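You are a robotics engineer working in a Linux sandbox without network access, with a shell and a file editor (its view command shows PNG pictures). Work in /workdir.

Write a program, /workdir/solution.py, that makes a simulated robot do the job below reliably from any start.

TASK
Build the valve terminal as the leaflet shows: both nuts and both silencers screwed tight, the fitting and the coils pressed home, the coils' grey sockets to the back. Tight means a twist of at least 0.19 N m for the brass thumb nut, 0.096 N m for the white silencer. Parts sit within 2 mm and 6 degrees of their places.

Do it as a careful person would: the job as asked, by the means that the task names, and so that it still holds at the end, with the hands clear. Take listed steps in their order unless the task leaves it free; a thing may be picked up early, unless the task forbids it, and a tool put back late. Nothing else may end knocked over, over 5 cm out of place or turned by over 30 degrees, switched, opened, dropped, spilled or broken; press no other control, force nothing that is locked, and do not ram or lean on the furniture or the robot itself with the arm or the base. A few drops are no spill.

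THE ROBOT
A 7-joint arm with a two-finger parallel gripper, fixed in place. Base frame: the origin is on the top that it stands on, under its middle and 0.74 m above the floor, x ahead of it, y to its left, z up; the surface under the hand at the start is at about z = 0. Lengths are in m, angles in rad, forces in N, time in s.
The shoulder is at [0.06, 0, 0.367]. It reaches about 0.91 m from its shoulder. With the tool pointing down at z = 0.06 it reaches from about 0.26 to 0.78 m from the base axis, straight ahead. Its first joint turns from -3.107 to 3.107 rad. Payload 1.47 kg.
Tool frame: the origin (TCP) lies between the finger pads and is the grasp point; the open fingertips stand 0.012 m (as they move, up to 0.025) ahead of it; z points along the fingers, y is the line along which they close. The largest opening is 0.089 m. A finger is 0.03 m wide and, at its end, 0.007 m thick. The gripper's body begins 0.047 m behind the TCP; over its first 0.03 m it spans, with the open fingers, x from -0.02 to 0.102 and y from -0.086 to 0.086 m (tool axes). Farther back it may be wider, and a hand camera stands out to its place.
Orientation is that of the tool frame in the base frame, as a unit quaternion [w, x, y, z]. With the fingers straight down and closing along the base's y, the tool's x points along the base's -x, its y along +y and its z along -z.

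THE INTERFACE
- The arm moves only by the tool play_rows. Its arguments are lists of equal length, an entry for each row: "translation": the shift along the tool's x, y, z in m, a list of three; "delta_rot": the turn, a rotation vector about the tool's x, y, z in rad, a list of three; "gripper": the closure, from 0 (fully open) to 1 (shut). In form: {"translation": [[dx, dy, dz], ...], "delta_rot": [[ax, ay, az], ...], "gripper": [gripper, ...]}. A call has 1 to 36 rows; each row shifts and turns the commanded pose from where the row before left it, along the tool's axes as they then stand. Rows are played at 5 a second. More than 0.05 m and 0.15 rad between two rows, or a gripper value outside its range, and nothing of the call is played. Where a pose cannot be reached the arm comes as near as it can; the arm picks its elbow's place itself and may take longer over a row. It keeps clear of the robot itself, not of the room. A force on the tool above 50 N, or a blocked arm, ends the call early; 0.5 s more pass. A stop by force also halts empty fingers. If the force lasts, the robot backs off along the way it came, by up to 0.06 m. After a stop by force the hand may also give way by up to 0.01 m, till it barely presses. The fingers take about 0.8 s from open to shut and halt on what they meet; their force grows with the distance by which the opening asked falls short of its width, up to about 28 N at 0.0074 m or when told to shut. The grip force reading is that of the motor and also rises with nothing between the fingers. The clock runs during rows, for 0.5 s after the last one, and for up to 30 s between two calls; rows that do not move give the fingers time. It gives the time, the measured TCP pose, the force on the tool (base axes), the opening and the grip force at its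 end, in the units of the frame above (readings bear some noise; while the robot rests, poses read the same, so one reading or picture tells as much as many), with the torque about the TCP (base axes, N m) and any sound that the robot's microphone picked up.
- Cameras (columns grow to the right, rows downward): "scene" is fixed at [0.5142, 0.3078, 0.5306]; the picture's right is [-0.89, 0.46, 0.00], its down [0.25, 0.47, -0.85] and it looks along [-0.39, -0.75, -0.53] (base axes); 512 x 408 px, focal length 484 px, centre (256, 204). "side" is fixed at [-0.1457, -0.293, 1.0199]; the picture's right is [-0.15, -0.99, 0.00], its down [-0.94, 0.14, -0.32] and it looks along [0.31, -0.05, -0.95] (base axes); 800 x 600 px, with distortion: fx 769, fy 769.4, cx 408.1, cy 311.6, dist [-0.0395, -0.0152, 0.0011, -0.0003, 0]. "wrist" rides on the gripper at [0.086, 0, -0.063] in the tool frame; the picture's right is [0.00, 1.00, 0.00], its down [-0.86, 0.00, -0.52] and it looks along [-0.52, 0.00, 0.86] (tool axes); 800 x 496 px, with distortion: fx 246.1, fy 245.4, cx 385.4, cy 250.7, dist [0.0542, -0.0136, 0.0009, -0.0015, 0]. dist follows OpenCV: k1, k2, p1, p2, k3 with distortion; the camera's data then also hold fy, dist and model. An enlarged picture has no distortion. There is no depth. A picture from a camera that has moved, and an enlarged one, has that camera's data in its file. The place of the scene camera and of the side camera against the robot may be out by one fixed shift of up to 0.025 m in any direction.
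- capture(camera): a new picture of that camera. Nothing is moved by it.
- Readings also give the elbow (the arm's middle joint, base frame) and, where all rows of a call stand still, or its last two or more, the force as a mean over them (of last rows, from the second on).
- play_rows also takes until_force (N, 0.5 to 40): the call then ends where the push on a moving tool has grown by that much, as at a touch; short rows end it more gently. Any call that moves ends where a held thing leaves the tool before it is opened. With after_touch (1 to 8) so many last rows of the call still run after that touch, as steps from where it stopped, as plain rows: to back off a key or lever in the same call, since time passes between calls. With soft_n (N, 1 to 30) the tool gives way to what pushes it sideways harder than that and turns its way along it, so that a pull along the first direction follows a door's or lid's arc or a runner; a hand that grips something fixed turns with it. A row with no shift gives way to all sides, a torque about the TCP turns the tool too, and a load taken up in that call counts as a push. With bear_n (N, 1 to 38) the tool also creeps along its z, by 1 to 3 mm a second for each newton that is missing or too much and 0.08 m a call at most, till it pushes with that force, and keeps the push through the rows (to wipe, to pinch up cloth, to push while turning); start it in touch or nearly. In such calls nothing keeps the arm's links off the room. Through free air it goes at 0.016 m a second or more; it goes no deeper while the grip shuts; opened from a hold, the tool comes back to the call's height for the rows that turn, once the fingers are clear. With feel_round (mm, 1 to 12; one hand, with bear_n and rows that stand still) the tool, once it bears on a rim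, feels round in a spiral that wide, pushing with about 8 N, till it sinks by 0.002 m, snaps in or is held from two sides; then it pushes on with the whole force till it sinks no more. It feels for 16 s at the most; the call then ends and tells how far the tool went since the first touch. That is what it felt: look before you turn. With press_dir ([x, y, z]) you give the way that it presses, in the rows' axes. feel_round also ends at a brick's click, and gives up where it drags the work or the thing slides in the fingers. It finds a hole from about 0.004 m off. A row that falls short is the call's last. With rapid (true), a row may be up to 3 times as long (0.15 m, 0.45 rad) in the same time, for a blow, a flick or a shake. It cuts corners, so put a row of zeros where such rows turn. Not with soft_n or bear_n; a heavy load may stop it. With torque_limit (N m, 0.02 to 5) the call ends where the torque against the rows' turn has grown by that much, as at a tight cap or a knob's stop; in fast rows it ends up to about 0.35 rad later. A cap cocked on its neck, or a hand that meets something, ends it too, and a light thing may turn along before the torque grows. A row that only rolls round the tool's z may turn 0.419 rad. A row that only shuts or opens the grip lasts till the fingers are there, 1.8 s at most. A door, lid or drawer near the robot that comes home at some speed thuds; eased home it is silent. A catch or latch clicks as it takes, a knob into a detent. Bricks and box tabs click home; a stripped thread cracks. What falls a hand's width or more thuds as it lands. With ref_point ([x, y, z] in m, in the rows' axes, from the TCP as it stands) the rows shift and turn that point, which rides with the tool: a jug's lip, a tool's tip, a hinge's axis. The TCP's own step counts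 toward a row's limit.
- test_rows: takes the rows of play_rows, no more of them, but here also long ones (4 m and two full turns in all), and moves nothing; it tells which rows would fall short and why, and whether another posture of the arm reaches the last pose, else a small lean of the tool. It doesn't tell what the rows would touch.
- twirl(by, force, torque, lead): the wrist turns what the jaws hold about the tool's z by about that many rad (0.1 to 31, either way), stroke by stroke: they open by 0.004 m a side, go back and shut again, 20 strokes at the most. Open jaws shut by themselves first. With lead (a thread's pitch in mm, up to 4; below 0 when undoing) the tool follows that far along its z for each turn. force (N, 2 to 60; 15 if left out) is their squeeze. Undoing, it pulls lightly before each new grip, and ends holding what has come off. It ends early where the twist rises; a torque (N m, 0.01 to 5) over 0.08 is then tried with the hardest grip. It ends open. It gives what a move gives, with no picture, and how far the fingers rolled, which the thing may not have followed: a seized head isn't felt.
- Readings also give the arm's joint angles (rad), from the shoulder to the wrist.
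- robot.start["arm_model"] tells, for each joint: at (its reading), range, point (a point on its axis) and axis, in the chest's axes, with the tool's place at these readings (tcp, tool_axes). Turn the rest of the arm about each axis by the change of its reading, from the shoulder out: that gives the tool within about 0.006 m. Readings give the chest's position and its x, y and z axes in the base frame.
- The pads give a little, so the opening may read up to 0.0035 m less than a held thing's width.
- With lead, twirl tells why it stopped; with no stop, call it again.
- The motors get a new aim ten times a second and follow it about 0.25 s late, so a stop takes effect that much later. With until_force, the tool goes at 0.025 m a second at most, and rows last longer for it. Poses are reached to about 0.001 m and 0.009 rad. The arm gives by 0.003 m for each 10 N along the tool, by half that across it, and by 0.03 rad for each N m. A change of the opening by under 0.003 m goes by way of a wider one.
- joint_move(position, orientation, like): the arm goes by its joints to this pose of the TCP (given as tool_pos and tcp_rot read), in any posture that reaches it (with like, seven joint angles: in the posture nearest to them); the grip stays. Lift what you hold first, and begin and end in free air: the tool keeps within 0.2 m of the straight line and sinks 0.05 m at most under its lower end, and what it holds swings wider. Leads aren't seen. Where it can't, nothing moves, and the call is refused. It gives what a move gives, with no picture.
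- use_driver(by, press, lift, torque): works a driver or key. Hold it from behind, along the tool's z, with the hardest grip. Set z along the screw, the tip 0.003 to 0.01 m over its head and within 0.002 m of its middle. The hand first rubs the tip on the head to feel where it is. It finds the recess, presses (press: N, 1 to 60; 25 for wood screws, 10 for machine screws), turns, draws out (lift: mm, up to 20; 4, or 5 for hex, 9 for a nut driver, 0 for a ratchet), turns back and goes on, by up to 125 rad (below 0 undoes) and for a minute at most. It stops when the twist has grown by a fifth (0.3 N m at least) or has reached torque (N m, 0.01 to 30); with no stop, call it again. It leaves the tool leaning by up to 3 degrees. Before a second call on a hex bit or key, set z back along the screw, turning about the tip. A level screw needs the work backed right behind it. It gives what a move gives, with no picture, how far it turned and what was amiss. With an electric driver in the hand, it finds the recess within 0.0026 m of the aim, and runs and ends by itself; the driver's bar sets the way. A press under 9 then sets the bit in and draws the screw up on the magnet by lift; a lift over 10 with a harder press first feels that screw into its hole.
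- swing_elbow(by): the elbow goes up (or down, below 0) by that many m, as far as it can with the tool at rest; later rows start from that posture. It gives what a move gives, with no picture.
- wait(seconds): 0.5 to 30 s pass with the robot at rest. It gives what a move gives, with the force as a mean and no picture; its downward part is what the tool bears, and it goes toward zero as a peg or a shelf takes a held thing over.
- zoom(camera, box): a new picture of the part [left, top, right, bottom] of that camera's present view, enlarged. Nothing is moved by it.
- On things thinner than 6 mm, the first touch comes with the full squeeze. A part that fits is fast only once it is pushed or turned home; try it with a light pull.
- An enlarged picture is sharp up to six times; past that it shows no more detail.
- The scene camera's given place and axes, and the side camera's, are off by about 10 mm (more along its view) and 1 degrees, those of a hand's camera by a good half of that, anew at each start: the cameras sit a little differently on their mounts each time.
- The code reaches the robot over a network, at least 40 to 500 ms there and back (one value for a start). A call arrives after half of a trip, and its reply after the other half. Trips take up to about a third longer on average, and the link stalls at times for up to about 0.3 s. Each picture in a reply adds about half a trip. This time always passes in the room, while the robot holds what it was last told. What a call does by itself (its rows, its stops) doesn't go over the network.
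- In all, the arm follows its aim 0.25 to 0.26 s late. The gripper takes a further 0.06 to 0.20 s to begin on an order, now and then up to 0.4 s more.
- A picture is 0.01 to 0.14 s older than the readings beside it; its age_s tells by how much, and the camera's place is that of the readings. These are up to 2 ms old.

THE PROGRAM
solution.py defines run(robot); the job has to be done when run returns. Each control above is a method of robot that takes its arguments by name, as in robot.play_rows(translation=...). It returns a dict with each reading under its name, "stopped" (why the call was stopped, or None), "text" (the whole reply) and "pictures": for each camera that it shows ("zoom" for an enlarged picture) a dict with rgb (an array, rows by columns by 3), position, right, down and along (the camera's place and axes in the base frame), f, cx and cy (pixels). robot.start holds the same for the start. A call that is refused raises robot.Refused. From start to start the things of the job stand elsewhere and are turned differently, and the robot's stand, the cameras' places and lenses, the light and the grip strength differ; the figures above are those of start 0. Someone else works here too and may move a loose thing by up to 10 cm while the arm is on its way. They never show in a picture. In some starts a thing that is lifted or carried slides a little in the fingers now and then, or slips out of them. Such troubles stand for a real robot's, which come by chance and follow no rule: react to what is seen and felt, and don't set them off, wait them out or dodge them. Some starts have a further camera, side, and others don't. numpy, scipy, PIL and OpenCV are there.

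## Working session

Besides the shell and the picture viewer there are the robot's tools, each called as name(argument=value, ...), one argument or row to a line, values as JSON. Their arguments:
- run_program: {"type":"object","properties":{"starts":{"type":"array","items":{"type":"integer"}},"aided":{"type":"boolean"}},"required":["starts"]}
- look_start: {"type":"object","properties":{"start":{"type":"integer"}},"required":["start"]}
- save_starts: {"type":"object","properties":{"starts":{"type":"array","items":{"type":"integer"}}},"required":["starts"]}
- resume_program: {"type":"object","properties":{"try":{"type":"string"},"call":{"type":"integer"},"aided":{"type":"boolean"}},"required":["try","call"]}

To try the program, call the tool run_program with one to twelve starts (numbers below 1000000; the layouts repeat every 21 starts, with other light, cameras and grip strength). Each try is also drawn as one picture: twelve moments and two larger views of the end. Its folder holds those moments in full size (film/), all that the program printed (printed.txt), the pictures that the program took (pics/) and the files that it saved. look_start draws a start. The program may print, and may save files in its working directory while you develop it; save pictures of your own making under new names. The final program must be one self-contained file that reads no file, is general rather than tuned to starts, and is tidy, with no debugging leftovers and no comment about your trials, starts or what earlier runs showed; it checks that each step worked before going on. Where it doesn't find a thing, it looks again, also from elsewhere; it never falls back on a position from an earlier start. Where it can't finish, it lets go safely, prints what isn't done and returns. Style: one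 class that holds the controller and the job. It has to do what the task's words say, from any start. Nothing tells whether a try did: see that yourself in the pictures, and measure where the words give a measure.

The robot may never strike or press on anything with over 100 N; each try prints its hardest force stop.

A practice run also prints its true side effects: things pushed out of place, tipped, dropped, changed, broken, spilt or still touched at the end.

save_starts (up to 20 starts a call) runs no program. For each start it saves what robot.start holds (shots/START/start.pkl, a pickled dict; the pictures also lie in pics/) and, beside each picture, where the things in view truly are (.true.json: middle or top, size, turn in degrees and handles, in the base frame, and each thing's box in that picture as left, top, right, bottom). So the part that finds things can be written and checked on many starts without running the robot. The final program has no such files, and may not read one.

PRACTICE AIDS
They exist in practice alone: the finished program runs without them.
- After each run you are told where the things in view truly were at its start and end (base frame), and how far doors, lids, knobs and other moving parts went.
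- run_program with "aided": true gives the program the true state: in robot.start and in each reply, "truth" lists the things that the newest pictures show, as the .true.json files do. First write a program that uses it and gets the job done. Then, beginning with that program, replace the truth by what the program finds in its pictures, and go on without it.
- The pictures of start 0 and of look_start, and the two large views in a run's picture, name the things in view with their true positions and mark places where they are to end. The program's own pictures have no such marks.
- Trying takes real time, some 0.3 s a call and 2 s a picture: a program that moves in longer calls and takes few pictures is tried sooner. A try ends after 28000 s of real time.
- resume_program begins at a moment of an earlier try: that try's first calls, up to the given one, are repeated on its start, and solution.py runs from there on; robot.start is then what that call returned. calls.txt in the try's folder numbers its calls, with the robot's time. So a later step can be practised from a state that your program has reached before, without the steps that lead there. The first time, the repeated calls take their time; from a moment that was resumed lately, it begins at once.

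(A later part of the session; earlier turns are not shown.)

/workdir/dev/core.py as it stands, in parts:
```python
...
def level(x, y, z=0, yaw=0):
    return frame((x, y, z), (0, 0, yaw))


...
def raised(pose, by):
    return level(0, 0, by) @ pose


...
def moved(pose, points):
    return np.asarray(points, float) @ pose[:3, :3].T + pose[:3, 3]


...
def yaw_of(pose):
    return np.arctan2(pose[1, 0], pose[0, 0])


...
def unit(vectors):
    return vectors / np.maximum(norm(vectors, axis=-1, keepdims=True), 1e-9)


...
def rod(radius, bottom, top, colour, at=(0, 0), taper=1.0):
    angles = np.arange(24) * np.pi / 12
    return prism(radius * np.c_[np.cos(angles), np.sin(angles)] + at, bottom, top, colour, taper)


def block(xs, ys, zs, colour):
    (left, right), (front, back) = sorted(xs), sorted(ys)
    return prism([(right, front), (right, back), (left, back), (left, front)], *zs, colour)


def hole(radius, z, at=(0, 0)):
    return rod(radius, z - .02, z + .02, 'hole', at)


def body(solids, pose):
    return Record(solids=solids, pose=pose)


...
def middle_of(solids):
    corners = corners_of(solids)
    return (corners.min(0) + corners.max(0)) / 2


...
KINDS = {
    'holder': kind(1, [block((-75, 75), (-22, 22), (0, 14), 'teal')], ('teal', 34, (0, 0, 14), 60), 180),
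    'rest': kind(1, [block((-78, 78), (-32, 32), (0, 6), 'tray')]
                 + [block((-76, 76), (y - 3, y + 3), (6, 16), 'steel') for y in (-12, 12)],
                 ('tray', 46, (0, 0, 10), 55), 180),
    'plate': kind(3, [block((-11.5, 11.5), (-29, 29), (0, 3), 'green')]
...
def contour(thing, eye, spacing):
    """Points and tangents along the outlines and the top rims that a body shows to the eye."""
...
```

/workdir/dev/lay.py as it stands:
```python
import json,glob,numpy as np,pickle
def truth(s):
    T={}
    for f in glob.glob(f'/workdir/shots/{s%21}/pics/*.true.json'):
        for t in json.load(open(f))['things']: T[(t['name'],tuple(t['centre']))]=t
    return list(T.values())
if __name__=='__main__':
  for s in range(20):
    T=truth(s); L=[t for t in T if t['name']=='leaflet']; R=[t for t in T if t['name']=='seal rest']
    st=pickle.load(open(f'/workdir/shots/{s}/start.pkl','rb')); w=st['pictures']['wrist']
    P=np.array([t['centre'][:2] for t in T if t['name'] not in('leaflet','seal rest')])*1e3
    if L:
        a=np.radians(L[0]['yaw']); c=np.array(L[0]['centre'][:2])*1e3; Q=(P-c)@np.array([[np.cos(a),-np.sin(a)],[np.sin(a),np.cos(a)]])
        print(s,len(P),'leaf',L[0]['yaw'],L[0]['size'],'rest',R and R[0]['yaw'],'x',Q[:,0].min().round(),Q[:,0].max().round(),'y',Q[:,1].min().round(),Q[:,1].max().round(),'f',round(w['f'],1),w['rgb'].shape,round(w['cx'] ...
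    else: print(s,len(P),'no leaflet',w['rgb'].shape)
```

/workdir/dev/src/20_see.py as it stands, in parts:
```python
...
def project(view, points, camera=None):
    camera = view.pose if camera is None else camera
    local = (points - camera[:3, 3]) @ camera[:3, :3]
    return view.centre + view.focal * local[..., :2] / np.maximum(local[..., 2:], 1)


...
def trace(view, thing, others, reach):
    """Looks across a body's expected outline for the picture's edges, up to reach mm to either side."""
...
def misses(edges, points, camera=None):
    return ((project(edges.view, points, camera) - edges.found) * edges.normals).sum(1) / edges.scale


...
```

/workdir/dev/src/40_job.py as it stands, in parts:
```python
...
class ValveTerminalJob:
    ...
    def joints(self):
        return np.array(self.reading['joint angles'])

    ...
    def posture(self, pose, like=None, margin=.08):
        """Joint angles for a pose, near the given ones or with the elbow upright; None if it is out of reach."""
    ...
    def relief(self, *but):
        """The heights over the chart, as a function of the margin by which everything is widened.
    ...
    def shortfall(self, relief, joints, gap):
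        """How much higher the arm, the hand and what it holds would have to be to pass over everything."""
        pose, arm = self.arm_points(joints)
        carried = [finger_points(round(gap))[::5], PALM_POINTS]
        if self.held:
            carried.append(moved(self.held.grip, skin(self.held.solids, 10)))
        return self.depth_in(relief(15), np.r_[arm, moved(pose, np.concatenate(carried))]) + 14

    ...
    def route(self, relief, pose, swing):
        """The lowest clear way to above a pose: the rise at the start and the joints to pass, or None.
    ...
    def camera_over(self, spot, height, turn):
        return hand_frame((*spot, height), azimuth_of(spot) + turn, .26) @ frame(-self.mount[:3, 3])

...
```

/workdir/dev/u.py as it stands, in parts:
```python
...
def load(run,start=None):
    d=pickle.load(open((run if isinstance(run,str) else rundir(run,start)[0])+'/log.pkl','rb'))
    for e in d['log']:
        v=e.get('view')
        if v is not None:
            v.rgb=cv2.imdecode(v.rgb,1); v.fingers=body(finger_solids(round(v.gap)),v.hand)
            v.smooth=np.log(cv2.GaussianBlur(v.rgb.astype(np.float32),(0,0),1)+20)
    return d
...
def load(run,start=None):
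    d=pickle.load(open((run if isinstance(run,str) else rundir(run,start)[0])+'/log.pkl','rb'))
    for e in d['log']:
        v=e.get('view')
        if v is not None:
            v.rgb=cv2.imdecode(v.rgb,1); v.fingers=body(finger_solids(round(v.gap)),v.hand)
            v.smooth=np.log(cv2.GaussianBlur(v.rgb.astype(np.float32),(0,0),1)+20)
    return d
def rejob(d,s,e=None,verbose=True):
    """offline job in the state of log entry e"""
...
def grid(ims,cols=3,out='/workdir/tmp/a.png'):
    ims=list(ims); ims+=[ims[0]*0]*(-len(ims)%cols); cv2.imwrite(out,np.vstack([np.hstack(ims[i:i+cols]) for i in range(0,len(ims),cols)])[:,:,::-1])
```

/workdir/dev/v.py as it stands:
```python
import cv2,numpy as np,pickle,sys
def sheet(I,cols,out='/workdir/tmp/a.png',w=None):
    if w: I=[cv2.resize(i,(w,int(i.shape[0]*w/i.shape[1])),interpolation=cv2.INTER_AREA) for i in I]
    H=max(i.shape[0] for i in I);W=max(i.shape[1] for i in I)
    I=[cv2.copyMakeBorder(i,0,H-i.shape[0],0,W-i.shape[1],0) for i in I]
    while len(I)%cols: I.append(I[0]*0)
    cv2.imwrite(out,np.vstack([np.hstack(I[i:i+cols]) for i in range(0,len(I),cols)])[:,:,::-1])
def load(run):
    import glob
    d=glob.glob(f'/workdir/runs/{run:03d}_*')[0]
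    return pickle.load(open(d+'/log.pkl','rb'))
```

```bash
cd /workdir; ls runs | tail -8; cut -c1-190 runs/018_start1/trace.txt | grep -v found | head -190
```

```text
016_start3
016_start4
016_start5
017_start2
017_start7
018_start1
018_start2
018_start7
[17] cal -2.5 [ 451.81 -112.58    2.37] 0.718
[20] cal -1.25 [ 463.07 -108.06    0.57] 0.629
[23] cal 0 [463.82 -94.69   0.95] 0.758
[27] cal 1.25 [451.2  -91.7    0.72] 0.808
[32] cal 2.5 [ 443.97 -100.42    2.86] 0.752
[32] mount [5.94 2.83 4.24] [-11.89   9.49   3.53] [ 455.16 -101.12] -0.785 0.166
[32] given [ 86.21  -0.   -62.9 ] [-425.99 -425.06 1529.26]
[116] inspect fitting [ 835.83 -276.85   -0.44] 0.692
[116] plan fitting 12.912 staged pitch 33.0 side 0 room 7 width 15
[125] near fitting [-0.37 -0.03 -0.12] 0.533
[130] held fitting [-0.1  -0.08  1.29] [-0.02  0.38 -0.01] 0.735
[135] held fitting [-0.77 -0.12  0.68] [-0.03 -0.43 -0.02] 0.706
[135] shift 0.266
[143] set down fitting [ 385.21 -208.03   -0.57] 1.0 0
[147] inspect fitting [ 386.61 -208.24   -0.32] 0.619
[147] plan fitting 0.018 direct pitch 0.0 side 0 room 7 width 15
[152] near fitting [-0.49  0.    0.52] 0.451
[157] held fitting [-1.11  0.06  1.08] [ 0.05  2.18 -0.  ] 0.713
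[164] held fitting [-1.56 -0.04  0.92] [ 0.04 -1.5  -0.  ] 0.797
[164] shift 0.993
[164] SLIP
[164] seat [ 0.13 -0.51 -0.08] [-0.13 -0.1   0.11] 0.835
[167] depth 2.776 [-0.13 -0.43]
[171] > play_rows [422.57 -37.91  55.16] [-7.1, 1.2, 18.3] 14.9 None ['heard: snap']
[171] pushed -5.376 [-7.1, 1.2, 18.3]
[174] VERIFY fitting [ 0.02 -0.03 -0.04] [-0.19 -0.33 -0.  ] 0.721
[178] still silencer 0.588
[178] inspect silencer [ 510.28 -249.39    0.28] 0.768
[178] plan silencer 0.007 direct pitch 0.0 side 0 room 7 width 19.7
[182] near silencer [-0.04 -0.03 -0.3 ] 0.638
[188] held silencer [-1.5  -0.02  0.76] [ 0.12 -0.56  0.01] 0.658
[195] held silencer [-0.03  0.04 -0.09] [ 0.03 -0.32  0.01] 0.741
[195] shift 0.171
[195] seat [ 0.14 -0.56  0.06] [ 0.12 -0.24  0.02] 0.761
[202] depth 4.219 [-0.27  0.14]
[269] twirl 0.14 -0.619 [-0.37  0.24] ['fingers rolled: 18.431', 'strokes: 8', 'stopped: the twist at the wrist rose to the torque asked for']
[281] twirl 0.157 -0.719 [-0.07  0.34] ['fingers rolled: 0.035', 'strokes: 2', 'stopped: the twist at the wrist rose to the torque asked for']
[282] VERIFY silencer [0.08 0.13 0.06] [-0.07 -0.35 -0.  ] 0.704
[287] inspect silencer [ 611.46 -129.19    0.3 ] 0.824
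[287] plan silencer 0.013 direct pitch 0.0 side 0 room 7 width 19.7
[292] near silencer [-0.03  0.    0.34] 0.675
[300] held silencer [-1.81 -0.12  1.23] [-0.16 -0.79  0.01] 0.717
[304] held silencer [-0.12 -0.05  0.04] [-0.17  0.09  0.01] 0.723
[304] shift 0.156
[304] seat [-0.54 -0.79 -0.29] [-0.23  0.05  0.43] 0.628
[309] depth 3.058 [ 0.5  -0.31]
[376] twirl 0.14 1.342 [ 0.7  -0.71] ['fingers rolled: 18.361', 'strokes: 8', 'stopped: the twist at the wrist rose to the torque asked for']
[388] twirl 0.157 1.542 [ 0.7  -0.31] ['fingers rolled: 0.035', 'strokes: 2', 'stopped: the twist at the wrist rose to the torque asked for']
[389] VERIFY silencer [ 0.19 -0.06  0.35] [ 0.18 -0.19  0.  ] 0.577
[397] inspect plate [332.36  58.78  16.28] 0.878
[397] plan plate 0.379 direct pitch 0.0 side 0 room 7 width 58
[407] near plate [-0.1  -0.03 -0.02] 0.833
[411] held plate [-0.34  0.1   0.5 ] [ 0.23  0.51 -0.23] 0.908
[417] held plate [-0.16  0.02  0.13] [ 0.14  0.89 -0.09] 0.829
[417] shift 0.254
[417] seat [-0.15 -0.3   0.13] [ 0.14 -0.2   0.15] 0.599
[422] depth 6.911 [ 0.74 -0.2 ]
[424] pushed 1.389 [-0.8, -0.2, -0.2]
[427] VERIFY plate [-0.05 -0.2  -0.78] [-0.08  0.28 -0.1 ] 0.845
[432] inspect plate [292.38  94.68  16.24] 0.841
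[432] plan plate 0.448 direct pitch 0.0 side 0 room 7 width 58
[439] near plate [-0.    0.06  0.15] 0.861
[443] held plate [-0.47  0.12  0.2 ] [ 0.15  0.4  -0.17] 0.871
[451] held plate [0.1  0.01 0.08] [ 0.08  0.96 -0.02] 0.789
[451] shift 0.322
[451] seat [-0.19 -0.45  0.04] [ 0.11 -0.17 -0.88] 0.664
[458] depth 5.491 [ 0.73 -0.29]
[460] pushed 1.309 [0.2, -0.2, 0.1]
[462] VERIFY plate [ 0.04 -0.36 -0.44] [-0.11  0.41 -0.02] 0.801
[467] inspect plate [252.27 131.4   16.21] 0.907
[467] plan plate 0.533 direct pitch 0.0 side 0 room 7 width 58
[476] near plate [-0.11 -0.03  0.1 ] 0.825
[480] held plate [-0.46  0.14  0.62] [-0.19  0.87  0.11] 0.9
[487] held plate [ 0.28 -0.01 -0.05] [ 0.03  0.39 -0.01] 0.709
[487] shift 0.227
[487] seat [-0.01 -0.15  0.34] [ 0.11 -0.21 -0.07] 0.589
[494] depth 4.665 [-0.29  0.08]
[495] pushed 1.035 [-0.4, 1.2, -0.1]
[498] VERIFY plate [0.11 0.33 0.08] [0.23 0.54 0.2 ] 0.642
[503] inspect blue valve [351.66 204.56   0.39] 0.774
[503] plan blue valve 0.621 direct pitch 0.0 side 0 room 7 width 58
[510] near blue valve [-0.36 -0.3   2.38] 0.572
[517] held blue valve [-0.41  0.39  0.9 ] [-0.02 -1.75  0.07] 0.624
[523] held blue valve [-0.14  0.02  0.16] [-0.07  0.31  0.02] 0.557
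[523] shift 0.176
[523] seat [ 0.34 -0.51  0.24] [ 0.04 -0.16 -0.02] 0.512
[528] depth 3.608 [0.66 0.32]
[529] pushed 2.392 [-0.3, -0.1, 0.5]
[532] VERIFY blue valve [-0.04 -0.19  1.09] [-0.1   0.13  0.09] 0.633
[539] inspect red valve [ 249.45 -115.89    0.48] 0.691
[539] plan red valve 11.069 staged pitch -8.0 side 0 room 7 width 58
[545] near red valve [0.04 0.06 1.79] 0.505
[552] held red valve [-1.2  -0.01  1.61] [ 0.15  0.29 -0.19] 0.59
[554] held red valve [-0.19  0.    0.23] [ 0.05  0.81 -0.01] 0.647
[554] shift 0.326
[558] set down red valve [ 354.45 -200.37    2.64] 1.0 0
[564] inspect red valve [ 353.74 -200.01    0.79] 0.761
[564] plan red valve 0.009 direct pitch 0.0 side 0 room 7 width 58
[570] near red valve [-0.04  0.03  0.95] 0.551
[576] held red valve [-1.22  0.03  0.94] [ 0.19  1.64 -0.09] 0.534
[584] held red valve [-0.41  0.1   0.22] [ 0.06 -0.61  0.02] 0.604
[584] shift 0.418
[584] seat [ 0.12 -0.06  0.14] [-0.08  0.04 -0.04] 0.573
[591] depth 4.886 [0.07 0.3 ]
[592] pushed 1.214 [-4.5, -0.1, 7.7]
[594] VERIFY red valve [0.36 0.06 1.09] [-0.11 -0.63  0.03] 0.604
[600] inspect yellow valve [ 443.85 -284.21    0.57] 0.855
[600] plan yellow valve 0.327 direct pitch 0.0 side 0 room 7 width 58
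[605] near yellow valve [0.04 0.07 0.71] 0.619
[611] held yellow valve [-0.75 -0.12 -0.02] [-0.01 -1.3   0.06] 0.619
[621] held yellow valve [-0.01 -0.07  0.12] [0.11 0.83 0.07] 0.654
[621] shift 0.418
[621] seat [-0.2   0.19  0.22] [-0.03  0.05  0.37] 0.449
[625] depth 4.836 [-0.28 -0.22]
[626] pushed 1.064 [-1.1, 0.6, 5.2]
[629] VERIFY yellow valve [-0.02  0.12  0.17] [ 0.38 -0.16  0.3 ] 0.532
[636] inspect bar [509.34   8.71   0.52] 0.939
[636] plan bar 0.802 direct pitch 0.0 side 0 room 7 width 16
[641] near bar [-0.03  0.12 -0.16] 0.906
[645] held bar [ 0.67  0.21 -0.27] [ 0.04  0.22 -0.04] 0.824
[651] held bar [-0.42 -0.14  1.8 ] [-0.03  0.78  0.32] 0.752
[651] shift 2.741
[651] SLIP
[651] seat [-0.04 -0.53  0.46] [-0.   -0.02  0.35] 0.283
[655] depth 6.068 [-0.01  0.29]
[658] pushed -0.868 [0.5, -0.5, 1.0]
[660] VERIFY bar [ 0.1  -0.07  3.19] [ 0.26 -0.44  0.2 ] 0.72
[665] inspect nut [ 780.31 -207.48   -0.36] 0.635
[665] plan nut 10.706 staged pitch 8.0 side 0 room 7 width 24.7
[670] near nut [-0.27  0.12  0.39] 0.562
[675] held nut [-0.1   0.06 -0.38] [-0.03  0.67 -0.  ] 0.874
[679] held nut [-0.21  0.02  0.08] [-0.02 -0.1  -0.01] 0.836
[679] shift 0.131
[686] set down nut [560.09 -29.91  -1.36] 1.0 0
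[690] inspect nut [561.34 -30.24  -0.32] 0.708
[690] plan nut 0.024 direct pitch 0.0 side 0 room 7 width 24.7
[694] near nut [-0.34 -0.05  0.81] 0.552
[701] held nut [-0.46  0.02  0.67] [-0.07  0.12  0.  ] 0.842
[706] held nut [-0.79 -0.03  0.69] [-0.06  0.27 -0.  ] 0.843
[706] shift 0.206
[706] seat [ 0.48 -0.28  0.23] [0.02 0.02 0.86] 0.695
[710] depth 1.64 [-0.39  0.18]
[715] FELT 1.84 [-0.89  0.28]
[776] twirl 0.225 2.76 [-0.69  0.38] ['fingers rolled: 18.326', 'strokes: 7']
[837] twirl 0.225 -0.54 [-0.49  0.38] ['fingers rolled: 15.882', 'strokes: 6']
[863] twirl 0.203 -1.14 [-0.69  0.18] ['fingers rolled: 3.002', 'strokes: 3']
[887] twirl 0.203 -1.64 [-0.39  0.48] ['fingers rolled: 1.065', 'strokes: 2', 'stopped: the twist at the wrist rose to the torque asked for']
[903] twirl 0.252 -0.44 [-0.29  0.28] ['fingers rolled: 1.204', 'strokes: 2']
[904] VERIFY nut [-0.02 -0.07 -0.98] [-0.16  0.23 -0.  ] 0.852
[908] inspect nut [ 469.63 -442.29   -0.37] 0.49
[908] plan nut 0.015 direct pitch 0.0 side 0 room 7 width 24.7
[912] near nut [-0.59 -0.32  0.59] 0.281
[912] TROUBLE the nut is not where it was
[915] inspect nut [ 469.64 -443.01   -0.78] 0.573
[915] plan nut 0.194 direct pitch 0.0 side 0 room 7 width 24.7
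[919] near nut [-0.6   0.65  0.79] 0.365
[924] held nut [-0.54 -0.03  1.08] [-0.03  0.6   0.02] 0.857
[930] held nut [-0.53 -0.    0.34] [-0.03 -0.08  0.01] 0.832
[930] shift 0.225
[930] seat [-0.04 -0.16  0.84] [ 0.   -0.14 -1.74] 0.582
[937] depth 2.23 [-0.17  0.47]
[999] twirl 0.225 3.37 [0.53 0.07] ['fingers rolled: 19.024', 'strokes: 7']
[1060] twirl 0.225 1.57 [ 0.03 -0.13] ['fingers rolled: 15.708', 'strokes: 6']
[1092] twirl 0.225 1.07 [ 0.53 -0.13] ['fingers rolled: 3.211', 'strokes: 4', 'stopped: the twist at the wrist rose to the torque asked for']
[1110] twirl 0.252 1.47 [ 0.33 -0.53] ['fingers rolled: 1.204', 'strokes: 2']
[1111] VERIFY nut [-0.16  0.18 -0.43] [-0.48 -0.12 -0.  ] 0.819
[1115] inspect coil [ 688.53 -148.59   -0.06] 0.557
[1115] plan coil 0.488 direct pitch 0.0 side 0 room 7 width 22.6
[1120] near coil [ 0.38 -0.39  0.44] 0.575
[1125] held coil [-0.89  0.07  2.35] [-0.02  1.87  0.12] 0.695
[1130] held coil [-0.78  0.03  0.77] [-0.03 -1.98  0.05] 0.748
[1130] shift 0.809
[1130] SLIP
[1130] seat [ 0.22 -0.8  -0.  ] [-0.24  0.1  -2.99] 0.428
[1137] depth 5.387 [-0.45  0.24]
[1141] > play_rows [438.85 -63.57 103.68] [-2.0, -0.8, 1.1] 23.0 stopped in row 17: the force on the tool changed by as much as was asked; the commanded pose now lies on the row's line, as f
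[1144] pushed 0.613 [-9.4, -0.7, 19.8]
[1147] VERIFY coil [ 0.04 -0.04 -0.75] [-0.05  0.38 -0.46] 0.596
[1149] inspect coil [ 701.32 -222.86   -0.17] 0.608
[1149] plan coil 0.517 direct pitch 0.0 side 0 room 7 width 22.6
[1155] near coil [-0.44  0.12  0.39] 0.57
[1159] held coil [-1.13  0.1   1.29] [ 0.06 -0.02 -0.05] 0.657
[1166] held coil [-0.72 -0.04  0.69] [0.01 1.06 0.  ] 0.788
[1166] shift 0.438
[1166] seat [ 0.15 -0.24  0.22] [-0.09 -0.09  0.92] 0.421
[1173] depth 4.503 [0.17 0.04]
[1176] > play_rows [466.41 -89.97 103.46] [-1.0, -0.1, 4.7] 22.6 None ['heard: snap']
[1179] pushed 0.497 [-5.2, 2.0, 17.0]
[1182] VERIFY coil [ 0.    0.01 -0.26] [ 0.39  0.36 -0.65] 0.537
[1184] inspect coil [ 787.26 -323.01   -0.18] 0.61
```

```bash
cd /workdir; cut -c1-200 runs/018_start7/trace.txt | grep -v found | tail -32; echo; tail -25 runs/018_start7/full.txt | cut -c1-200; echo; cut -c1-200 runs/018_start2/trace.txt | grep -v found | tail -50
```

```text
[18] cal -2.5 [456.12 -98.91  -7.02] 0.799
[24] cal -1.25 [455.32 -97.8   -7.29] 0.724
[28] cal 0 [453.04 -98.49  -7.3 ] 0.851
[32] cal 1.25 [ 452.99 -100.85   -7.67] 0.854
[36] cal 2.5 [ 455.24 -100.56   -6.62] 0.823
[36] mount [-0.38  2.78 -7.18] [ 1.63  4.46 -3.18] [454.37 -99.59] -0.783 0.152
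[36] given [ 86.33   0.3  -62.96] [-426.11 -426.39 1528.41]
[118] inspect fitting [ 769.41 -264.03   -0.35] 0.608
[118] plan fitting 11.434 staged pitch 16.0 side 0 room 7 width 15
[125] near fitting [-0.19 -0.51  0.1 ] 0.475
[132] held fitting [-1.55  0.34  1.75] [0.05 1.78 0.01] 0.725
[138] held fitting [-1.1  -0.01  1.02] [-0.02  0.03 -0.  ] 0.76
[138] shift 0.215
[145] set down fitting [ 490.78 -276.01    0.47] 1.0 0
[146] no route [ 434.29 -239.51  116.96]
[146] no route [ 436.23 -315.42  116.96]
[146] no route [ 504.34 -210.19  116.96]
[146] no route [ 501.11 -342.49  116.96]
[146] TROUBLE the fitting could not be viewed
[146] no route [ 434.29 -239.51  116.96]
[146] no route [ 436.23 -315.42  116.96]
[146] no route [ 504.34 -210.19  116.96]
[146] no route [ 501.11 -342.49  116.96]
[146] TROUBLE the fitting could not be viewed
[146] no route [ 434.29 -239.51  116.96]
[146] no route [ 436.23 -315.42  116.96]
[146] no route [ 504.34 -210.19  116.96]
[146] no route [ 501.11 -342.49  116.96]
[146] TROUBLE the fitting could not be viewed

[138] > joint_move [ 485.87 -273.02   73.99] [0.0, -1.3, -0.3] 14.5 None []
[138] > zoom [ 485.87 -273.02   73.99] [0.0, -1.3, -0.3] 14.5 None []
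[138] held fitting [-1.1  -0.01  1.02] [-0.02  0.03 -0.  ] 0.76
[138] shift 0.215
[140] > joint_move [ 485.94 -272.76   74.12] [0.3, -0.2, -0.1] 14.5 None []
[140] miss [-0.63 -0.11  0.87] [-2.34  2.97 -1.16]
[142] > play_rows [ 485.54 -272.56   41.62] [-0.2, -0.1, 0.4] 14.5 None []
[145] > play_rows [ 485.74 -272.96   37.62] [-0.1, -0.4, 0.1] 14.5 stopped in row 7: the force on the tool changed by as much as was asked; the commanded pose now lies on the row's line, as far along 
[145] set down fitting [ 490.78 -276.01    0.47] 1.0 0
[146] > play_rows [ 485.74 -272.96   37.52] [-0.3, 0.2, 0.2] 28.4 None []
[146] no route [ 434.29 -239.51  116.96]
[146] no route [ 436.23 -315.42  116.96]
[146] no route [ 504.34 -210.19  116.96]
[146] no route [ 501.11 -342.49  116.96]
[146] TROUBLE the fitting could not be viewed
[146] no route [ 434.29 -239.51  116.96]
[146] no route [ 436.23 -315.42  116.96]
[146] no route [ 504.34 -210.19  116.96]
[146] no route [ 501.11 -342.49  116.96]
[146] TROUBLE the fitting could not be viewed
[146] no route [ 434.29 -239.51  116.96]
[146] no route [ 436.23 -315.42  116.96]
[146] no route [ 504.34 -210.19  116.96]
[146] no route [ 501.11 -342.49  116.96]
[146] TROUBLE the fitting could not be viewed

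[264] shift 0.127
[270] set down silencer [ 331.64 -260.33    1.09] 1.0 0
[274] inspect silencer [ 331.41 -260.14    0.37] 0.893
[274] plan silencer 0.008 direct pitch 0.0 side 0 room 7 width 19.7
[279] near silencer [0.07 0.12 0.18] 0.717
[285] held silencer [-1.08 -0.27  0.77] [-0.03 -0.59  0.01] 0.79
[293] held silencer [ 0.32 -0.02 -0.32] [ 0.09 -0.54  0.01] 0.759
[293] shift 0.151
[293] seat [-0.71 -0.05 -0.5 ] [-0.38  0.14  1.06] 0.722
[299] depth 3.585 [-0.19 -0.39]
[367] twirl 0.14 0.515 [0.31 0.01] ['fingers rolled: 18.361', 'strokes: 8', 'stopped: the twist at the wrist rose to the torque asked for']
[379] twirl 0.157 0.315 [0.71 0.01] ['fingers rolled: 0.035', 'strokes: 2', 'stopped: the twist at the wrist rose to the torque asked for']
[380] VERIFY silencer [ 0.14 -0.04 -0.19] [ 0.14 -0.02  0.  ] 0.568
[388] inspect plate [285.75  77.14  16.07] 0.967
[388] plan plate 0.421 direct pitch 0.0 side 0 room 7 width 58
[398] near plate [0.06 0.11 0.17] 0.911
[402] held plate [-0.6  -0.27  0.12] [ 0.2   0.15 -0.16] 0.901
[410] held plate [-0.19  0.03  0.23] [ 0.06  0.82 -0.07] 0.875
[410] shift 0.242
[410] seat [-0.11  0.05 -0.01] [-0.05 -0.27  0.89] 0.706
[417] depth 5.771 [-0.39 -0.69]
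[418] pushed 1.429 [0.1, -0.4, 0.7]
[421] VERIFY plate [0.13 0.19 0.07] [ 0.19  0.52 -0.36] 0.754
[428] inspect plate [245.21 113.17  16.08] 0.972
[428] plan plate 11.207 staged pitch -8.0 side 0 room 7 width 58
[436] near plate [-0.13 -0.1   0.33] 0.898
[440] held plate [-0.66 -0.26  0.31] [ 0.26  0.11 -0.2 ] 0.916
[443] held plate [-0.19 -0.03  0.22] [ 0.05  0.58 -0.05] 0.888
[443] shift 0.212
[449] set down plate [296.58 269.98   3.11] 1.0 3.3
[456] inspect plate [204.83 148.89  16.04] 0.972
[456] plan plate 12.79 staged pitch -25.0 side 0 room 7 width 58
[463] near plate [-0.16 -0.15  0.26] 0.85
[468] held plate [-1.35 -0.22  0.82] [ 0.29  0.21 -0.28] 0.968
[473] held plate [-0.44 -0.    0.25] [ 0.01 -0.39 -0.03] 0.935
[473] shift 0.227
[481] set down plate [ 297.06 -295.61    8.36] 1.0 7.74
[486] inspect plate [ 296.92 -295.25    0.26] 0.919
[486] plan plate 0.702 direct pitch 0.0 side 0 room 7 width 58
[490] near plate [-0.05  0.    0.26] 0.927
[496] TROUBLE the fingers did not shut properly on the plate
[498] inspect plate [ 294.12 -302.03    0.5 ] 0.894
[498] plan plate 2.712 direct pitch 0.0 side 0 room 7 width 23
[504] near plate [ 0.03 -0.05 -0.28] 0.882
[511] TROUBLE the fingers did not shut properly on the plate
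[514] still plate 0.395
[516] inspect plate [ 287.79 -294.63    0.19] 0.955
[516] plan plate 2.729 direct pitch 0.0 side 0 room 7 width 23
[521] near plate [ 0.04 -0.09 -0.15] 0.935
[527] TROUBLE the fingers did not shut properly on the plate
```

```bash
cd /workdir; cat runs/018_start7/calls.txt | tail -5 | cut -c1-400; ls runs/018_start7; cat runs/018_start7/printed.txt | tail
```

```text
53 138.4 s zoom
54 139.8 s joint_move
55 142.5 s play_rows
56 144.7 s play_rows
57 146.4 s play_rows
calls.txt
film
film.png
full.txt
log.pkl
pics
printed.txt
solution.py
trace.txt
Trying again: the fitting could not be viewed.
Traceback (most recent call last):
  File "solution.py", line 1494, in run
    job.build()
    ~~~~~~~~~^^
  File "solution.py", line 1471, in build
    raise LookupError(f'the {name} could not be mounted')
LookupError: the fitting could not be mounted

real 212 cpu 96
```

```bash
cd /workdir; cat > tmp/r1.py <<'E'
exec(open('/workdir/dev/u.py').read())
d=load(18,7); e=[e for e in d['log'] if e['tag'][0]=='held'][-1]
j=rejob(d,7,e); H=e['view'].hand.copy(); H[2,3]=37.5
j.loose.append(Record(name='fitting',solids=KINDS['fitting'].solids,pose=level(490.8,-276)))
q=j.posture(H); print(q, H)
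j.aim=H; j.reading=dict(j.reading); j.reading['joint angles']=q; j.reading['finger_gap']=.0284
rel=j.relief()
pose=j.camera_over(np.array([490.8,-276]),200,0); print(pose[:3,3])
print(j.shortfall(rel,q,28), j.shortfall(rel,j.posture(pose),28))
print(j.route(rel,pose,0))
height=37.5
for k in range(10):
    start,goal=(raised(end,max(0,height-end[2,3])) for end in (j.aim,pose))
    st=[j.posture(start,j.joints(),-.05),j.posture(goal,margin=.04)]
    print(height,st)
    leg=np.linspace(*st,10); need=max(j.shortfall(rel,x,28) for x in leg); print(need)
    if need<0: break
    height+=need+4
E
python3 tmp/r1.py
```

```text
None [[   0.81   -0.54    0.24  485.94]
 [  -0.52   -0.84   -0.15 -272.76]
 [   0.28   -0.     -0.96   37.5 ]
 [   0.      0.      0.      1.  ]]
[ 435.15 -239.28  116.87]Traceback (most recent call last):
  File "/workdir/tmp/r1.py", line 9, in <module>
    print(j.shortfall(rel,q,28), j.shortfall(rel,j.posture(pose),28))
          ~~~~~~~~~~~^^^^^^^^^^
  File "<string>", line 838, in shortfall
  File "<string>", line 830, in arm_points
  File "<string>", line 710, in forward
TypeError: unsupported operand type(s) for -: 'NoneType' and 'float'
```

```bash
cd /workdir; cat > tmp/r1.py <<'E'
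exec(open('/workdir/dev/u.py').read())
d=load(18,7); e=[e for e in d['log'] if e['tag'][0]=='held'][-1]
j=rejob(d,7,e); H=e['view'].hand.copy(); print(j.joint_range, j.joint_zero)
print(H[:3,:3]@H[:3,:3].T, j.tool_zero)
for z in (37.5,50,74,100,150):
    H[2,3]=z; print(z,j.posture(H), j.posture(H,margin=-1))
E
python3 tmp/r1.py
```

```text
[[-3.05  3.05]
 [-2.02  2.06]
 [-3.05  3.05]
 [-0.05  3.16]
 [-3.05  3.05]
 [-1.66  3.11]
 [-3.05  3.05]] [ 1.58 -0.53 -1.22  2.32 -0.56  1.09 -2.45]
[[ 1. -0. -0.]
 [-0.  1.  0.]
 [-0.  0.  1.]] [[ -1.   -0.    0.  452.3]
 [ -0.    1.   -0.   97.9]
 [ -0.   -0.   -1.  281.4]
 [  0.    0.    0.    1. ]]
37.5 None None
50 [-0.52  0.6   0.    2.3   0.3  -0.03 -0.26] [-0.52  0.6   0.    2.3   0.3  -0.03 -0.26]
74 [-0.56  0.52  0.    2.33  0.07  0.01 -0.06] [-0.56  0.52  0.    2.33  0.07  0.01 -0.06]
100 [-0.57  0.44  0.    2.35  0.04  0.08 -0.03] [-0.57  0.44  0.    2.35  0.04  0.08 -0.03]
150 [-0.57  0.29  0.    2.36  0.02  0.21 -0.02] [-0.57  0.29  0.    2.36  0.02  0.21 -0.02]
```

```bash
cd /workdir; cat > tmp/r2.py <<'E'
exec(open('/workdir/dev/u.py').read())
d=load(18,1); L=d['log']
es=[e for e in L if e['tag'][0] in('near',) and 'valve' in e['name']][:2]+[e for e in L if e['tag'][0]=='near' and e['name']=='nut'][1:3]
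ims=[]
for e in es:
    v=e['view']; P=e['pose'].copy()
    c=project(v,moved(P,middle_of(KINDS[e['name']].solids))); w=520 if 'valve' in e['name'] else 300
    im=np.clip(v.rgb*1.4,0,255).astype(np.uint8)
    ims.append(cv2.resize(cv2.getRectSubPix(im,(w,w*3//4),tuple(map(float,c))),(600,450),interpolation=cv2.INTER_CUBIC))
grid(ims,2)
E
python3 tmp/r2.py; grep -h -B2 -A14 -i "feel" runs/012_start7/printed.txt runs/009_*/printed.txt | grep -i -E "felt|feel|sank|two sides|went" | cut -c1-330 | head
```

```text
feel t 54.5 [422.1 -36.9  57.7] F [-2.59, -2.24, 7.56] gap 0.0147 28.2 ['the tool went since the first touch: [0.0007, -0.0003, -0.0073]', 'stopped in row 5']
feel t 64.3 [420.4 -38.5  55.5] F [-1.72, 0.6, 8.37] gap 0.0147 28.2 ['the tool went since the first touch: [-0.0019, -0.0017, -0.0017]', 'heard: snap', 'stopped in row 5']
feel t 113.0 [427.2 -73.1  51.7] F [-0.08, -0.69, 4.96] gap 0.0581 13.8 ['the tool went since the first touch: [0.0, -0.0001, 0.0]']
feel t 141.1 [454.3 -99.8  51.8] F [-1.73, 0.58, 3.65] gap 0.058 13.6 ['the tool went since the first touch: [-0.0009, 0.0001, -0.0081]', 'stopped in row 5']
feel t 169.7 [ 481.3 -127.1   51.7] F [-1.84, 0.75, 4.02] gap 0.058 13.5 ['the tool went since the first touch: [-0.0019, 0.0006, -0.0094]', 'stopped in row 5']
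feel t 216.2 [428.6 -75.5  66.2] F [-0.19, -0.61, 6.5] gap 0.058 28.0 ['the tool went since the first touch: [-0.0002, -0.0012, -0.0003]']
feel t 258.7 [ 454.  -100.3   66.4] F [0.2, -1.49, 6.5] gap 0.0576 27.6 ['the tool went since the first touch: [-0.0009, 0.0001, -0.0001]']
feel t 289.6 [ 481.3 -127.1   66.1] F [-2.3, 0.44, 5.56] gap 0.0578 28.1 ['the tool went since the first touch: [-0.0012, 0.0006, -0.0051]', 'stopped in row 5']
feel t 333.9 [ 446.4 -111.3   89.6] F [0.17, -0.67, 5.89] gap 0.0158 28.4 ['the tool went since the first touch: [0.0002, -0.0015, -0.0007]']
feel t 365.5 [399.3 -60.8 115.4] F [0.65, -0.81, 5.09] gap 0.0246 27.8 ['the tool went since the first touch: [0.0006, 0.0007, -0.0008]', 'stopped in row 5']
```

View /workdir/tmp/a.png

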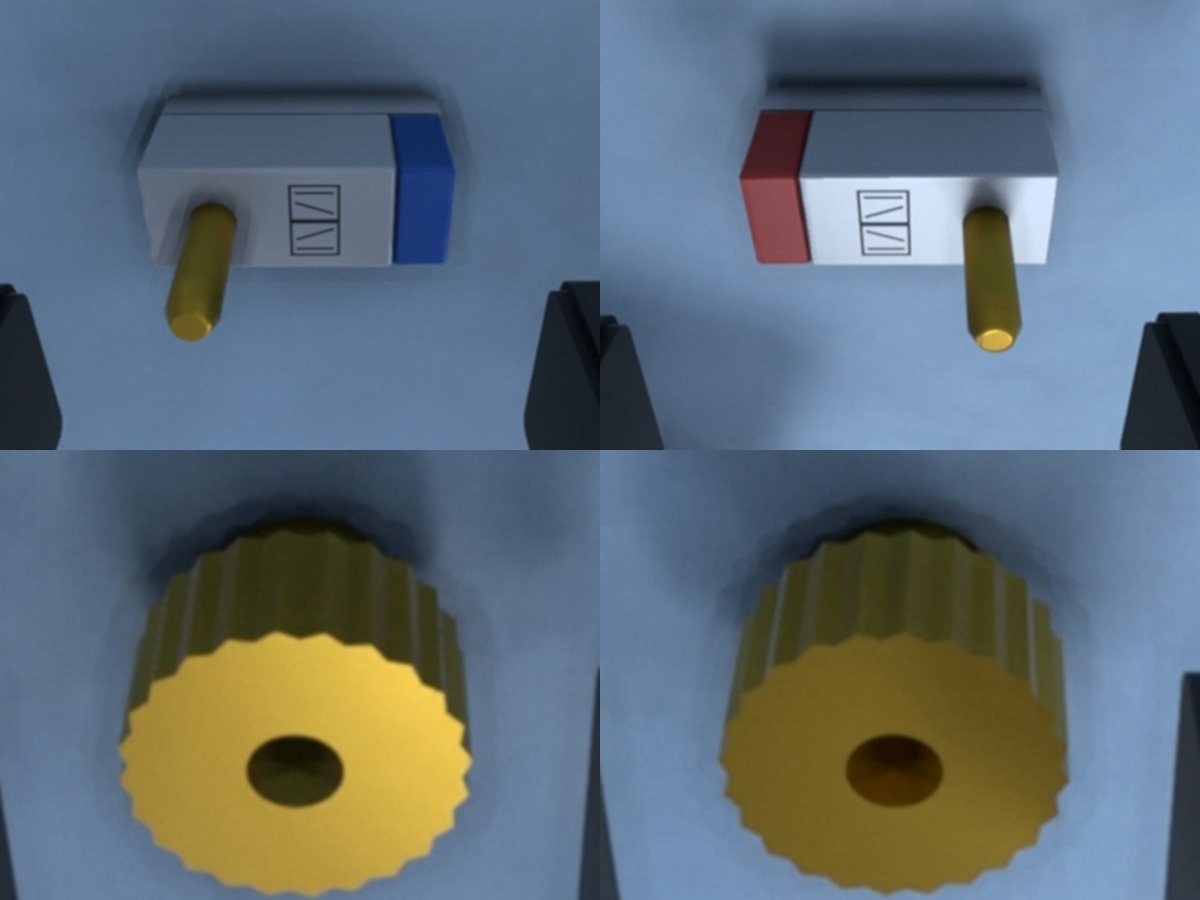

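```bash
cd /workdir; cat > tmp/r3.py <<'E'
exec(open('/workdir/dev/u.py').read())
def pairs(name):
    out=[]
    for run,s in ((18,1),(18,2),(18,7),(17,2),(17,7)):
        L=load(run,s)['log']
        for i,e in enumerate(L):
            if e['tag'][0]=='near' and name in e['name']:
                o=[x for x in L[:i] if x['tag'][0]=='view'][-1]
                out.append((level(*e['pose'][:2,3],0,yaw_of(e['pose'])),[o['view'],e['view']]))
    return out
def tune(name,make,p,spin):
    P=pairs(name); print(name,len(P))
    keys=list(p)
    for it,reach in enumerate((1.5,1.0,.7,.6)):
        A=[];b=[];W=[]
        sol=make(**p); rows=[]
        for k,(pose,views) in enumerate(P):
            for v in views:
                ed=trace(v,body(sol,pose),[],reach)
                if ed is None: continue
                e0=misses(ed,ed.points)
                # attach each point to its solid edge by nearest corner interpolation
                def nearest(sol2,pose2):
                    pts,tan=contour(body(sol2,pose2),v.pose[:3,3],.1); px=project(v,pts); t=unit(project(v,pts+.1*tan)-px)
                    i=cKDTree(np.c_[pts,0*pts[:,0]]).query(np.c_[ed.points,0*ed.points[:,0]])[1]
                    return misses(ed,pts[i])
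                base=nearest(sol,pose); J=np.zeros((len(e0),len(keys)+3*len(P)))
                for a,key in enumerate(keys): J[:,a]=(nearest(make(**{**p,key:p[key]+.1}),pose)-base)/.1
                for a,st in enumerate(((.1,0,0,0),(0,.1,0,0),(0,0,0,.001))):
                    J[:,len(keys)+3*k+a]=(misses(ed,moved(pose@level(*st)@inv(pose),ed.points))-e0)/.1*(spin or a<2)
                A.append(J);b.append(e0);W.append(ed.weights)
        A,b,W=np.vstack(A),np.concatenate(b),np.concatenate(W); x=np.zeros(A.shape[1])
        for _ in range(8):
            w=W/(1+((b+A@x)/(reach/3))**2); x=-np.linalg.solve(A.T*w@A+np.eye(len(x))*.5,A.T*w@b)
        for a,key in enumerate(keys): p[key]+=x[a]
        P=[(pose@level(x[len(keys)+3*k],x[len(keys)+3*k+1],0,x[len(keys)+3*k+2]*.01),views) for k,(pose,views) in enumerate(P)]
        print({k:round(float(v),2) for k,v in p.items()},round(float((W*(abs(b+A@x)<.35)).mean()),3))
tune('valve',lambda hx,hy,seam,top,cap,r,y,s1,s2,r2,ctop:[block((-hx,hx),(-hy,hy),(0,seam),'grey'),block((-hx,hx),(-cap,hy),(seam,top),'grey'),block((-hx,hx),(-hy,-cap),(seam,ctop),'red'),rod(r,top,s1,'brass',(0,y)),rod(r,s1,s2,'brass',(0,y),r2/r)],dict(hx=11.5,hy=29,seam=7,top=30,cap=17.5,r=4.45,y=16,s1=55,s2=57.5,r2=3,ctop=30),1)
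tune('nut',lambda r0,r1,z1,z2,rh:[rod(r0,0,z1,'brass'),rod(r1,z1,z2,'brass'),hole(rh,z2)],dict(r0=7.4,r1=12.35,z1=9.2,z2=21,rh=3.5),0)
tune('fitting',lambda r0,r1,z1,z2,r3,z3,z4,rh:[rod(r0,0,z1,'steel'),rod(r1,z1,z2,'steel'),rod(r3,z3,z4,'blue'),hole(rh,z4)],dict(r0=4.85,r1=7.5,z1=8.8,z2=24,r3=7.2,z3=24.5,z4=28.4,rh=4),0)
tune('coil',lambda hx,hy,top,rh,sx,sy,s0,s1:[block((-hx,hx),(-hy,hy),(0,top),'black'),hole(rh,top),block((-sx,sx),(hy,sy),(s0,s1),'grey')],dict(hx=11.3,hy=11.7,top=26,rh=5,sx=7.9,sy=21.9,s0=5,s1=21),1)
tune('silencer',lambda r0,z1,r1,z2,r2,z3,z4,r4:[rod(r0,0,z1,'black'),rod(r1,z1,z2,'black'),rod(r2,z2,z3,'white'),rod(r2,z3,z4,'white',taper=r4/r2)],dict(r0=4.75,z1=7,r1=9.85,z2=20.7,r2=9,z3=40,z4=43,r4=7.5),0)
E
time python3 tmp/r3.py
```

```text
valve 4
{'hx': 11.38, 'hy': 28.7, 'seam': 8.79, 'top': 30.25, 'cap': 17.88, 'r': 4.29, 'y': 15.9, 's1': 55.0, 's2': 58.3, 'r2': 3.04, 'ctop': 29.6} 0.778
{'hx': 11.4, 'hy': 28.69, 'seam': 9.67, 'top': 30.19, 'cap': 17.92, 'r': 4.28, 'y': 15.92, 's1': 54.88, 's2': 58.34, 'r2': 3.01, 'ctop': 29.61} 0.817
{'hx': 11.46, 'hy': 28.69, 'seam': 9.86, 'top': 30.14, 'cap': 17.93, 'r': 4.28, 'y': 15.92, 's1': 54.96, 's2': 58.35, 'r2': 2.99, 'ctop': 29.63} 0.82
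{'hx': 11.49, 'hy': 28.69, 'seam': 9.94, 'top': 30.09, 'cap': 17.94, 'r': 4.27, 'y': 15.91, 's1': 55.04, 's2': 58.38, 'r2': 2.99, 'ctop': 29.64} 0.815
nut 4
{'r0': 6.85, 'r1': 12.09, 'z1': 9.6, 'z2': 21.61, 'rh': 3.14} 0.801
{'r0': 6.76, 'r1': 12.08, 'z1': 9.69, 'z2': 21.69, 'rh': 3.2} 0.817
{'r0': 6.73, 'r1': 12.08, 'z1': 9.71, 'z2': 21.73, 'rh': 3.25} 0.809
{'r0': 6.72, 'r1': 12.08, 'z1': 9.73, 'z2': 21.75, 'rh': 3.26} 0.822
fitting 5
{'r0': 4.33, 'r1': 7.09, 'z1': 8.66, 'z2': 25.49, 'r3': 6.99, 'z3': 25.35, 'z4': 28.64, 'rh': 3.78} 0.845
{'r0': 4.33, 'r1': 7.06, 'z1': 8.63, 'z2': 25.51, 'r3': 6.99, 'z3': 25.39, 'z4': 28.67, 'rh': 3.78} 0.861
{'r0': 4.33, 'r1': 7.05, 'z1': 8.62, 'z2': 25.5, 'r3': 6.98, 'z3': 25.41, 'z4': 28.68, 'rh': 3.78} 0.875
{'r0': 4.34, 'r1': 7.05, 'z1': 8.6, 'z2': 25.5, 'r3': 6.98, 'z3': 25.39, 'z4': 28.67, 'rh': 3.78} 0.884
coil 5
{'hx': 10.95, 'hy': 11.45, 'top': 26.42, 'rh': 4.79, 'sx': 7.97, 'sy': 21.8, 's0': 6.14, 's1': 21.48} 0.703
{'hx': 10.94, 'hy': 11.41, 'top': 26.5, 'rh': 4.76, 'sx': 7.98, 'sy': 21.79, 's0': 6.28, 's1': 21.48} 0.765
{'hx': 10.94, 'hy': 11.39, 'top': 26.52, 'rh': 4.91, 'sx': 7.99, 'sy': 21.78, 's0': 6.3, 's1': 21.49} 0.779
{'hx': 10.94, 'hy': 11.38, 'top': 26.54, 'rh': 5.05, 'sx': 8.01, 'sy': 21.79, 's0': 6.33, 's1': 21.5} 0.801
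silencer 8
{'r0': 4.75, 'z1': 8.08, 'r1': 9.55, 'z2': 21.74, 'r2': 9.13, 'z3': 39.58, 'z4': 43.45, 'r4': 7.76} 0.702
{'r0': 4.69, 'z1': 7.95, 'r1': 9.45, 'z2': 21.67, 'r2': 9.14, 'z3': 39.22, 'z4': 43.5, 'r4': 7.61} 0.753
{'r0': 4.65, 'z1': 7.91, 'r1': 9.43, 'z2': 21.61, 'r2': 9.13, 'z3': 39.29, 'z4': 43.5, 'r4': 7.55} 0.781
{'r0': 4.65, 'z1': 7.87, 'r1': 9.41, 'z2': 21.58, 'r2': 9.12, 'z3': 39.38, 'z4': 43.49, 'r4': 7.55} 0.781
real	5m15.125s
user	0m21.238s
sys	4m39.492s
```

```bash
cd /workdir; cat tmp/q.py tmp/p.py
```

```text
exec(open('/workdir/dev/u.py').read())
for s in map(int,sys.argv[1:]):
    j=offline(load(16,s)); t=time.time(); j.take_in(j.V)
    F=[w for w in j.N if w[0]=='found']; G=[w for w in j.N if w[0]=='guess' and not any(norm(w[3][:2]-f[3][:2])<12 and w[1]==f[1] for f in F)]
    print(s,round(time.time()-t),grade(j,s),'low',sorted([(round(float(w[2]),2),w[1]) for w in F])[:3],'false',sorted([(round(float(w[4]+w[5]),2),w[1]) for w in G if w[1]!='holder'])[-2:],[(w[1],round(float(w[4]),2),round(float(w[5]),2)) for w in j.N if w[0]=='guess' and w[1] in('fitting','rest')][:6],flush=True)
    pickle.dump(dict(clutter=j.clutter,loose=[(p.name,p.pose) for p in j.loose],M=j.manifold.pose),open(f'/workdir/tmp/w{s}.pkl','wb'))
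exec(open('/workdir/dev/u.py').read())
class R: pass
for s in map(int,sys.argv[1:]):
    w=pickle.load(open(f'/workdir/tmp/w{s}.pkl','rb')); r=R(); r.start=pickle.load(open(f'/workdir/shots/{s}/start.pkl','rb'))
    j=ValveTerminalJob(r); N=[]; j.note=lambda *w,**k:N.append(w)
    j.manifold=body(MANIFOLD+MANIFOLD_TRIM,w['M']); j.chart=level(*CHART_ORIGIN)@inv(w['M']); j.clutter=w['clutter']
    j.loose=[Record(name=n,solids=KINDS[n].solids,pose=p) for n,p in w['loose']]
    for name,at in LEAFLET:
        c=[p for p in j.loose if p.name==name]
        if c:
            part=min(c,key=j.distance_from_manifold); t=time.time(); g=j.plan(part,at); t1=time.time()-t
            out=''
            if g:
                j.forget(part); j.aim=g.hand; j.held=Record(name=name,solids=part.solids,grip=gripped(part,g.hand,g.hold),hold=g.hold,head_down=False); j.reading=dict(j.reading,finger_gap=g.hold.width/1e3); j.reading['joint angles']=j.posture(g.hand)
                if g.direct: seat,room=j.seating(j.relief(),name,at,j.held.grip,g.hold.width); goal=j.manifold.pose@seat@inv(j.held.grip); out=f'seat room {room}'
                else: goal=j.free_spot(); out=f'spot {moved(inv(w["M"]),goal[:3,3]).round()}'
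                t=time.time(); rel=j.relief(); rt=next(((sw,x) for sw in (0,300,215) for x in [j.route(rel,raised(goal,15),sw)] if x),None)
                out+=f' route {rt and (rt[0],round(rt[1][0]),len(rt[1][1]))} {time.time()-t:.1f}s'; j.held=None
            print(s,name,round(norm(part.pose[:2,3]-SHOULDER)),g and [round(float(x),1) if not isinstance(x,str) else x for x in N[-1][2:]],f'{t1:.1f}s',out)
        j.mounted.append(Record(name=name,solids=KINDS[name].solids,pose=j.manifold.pose@level(*at,KINDS[name].seated)))
```

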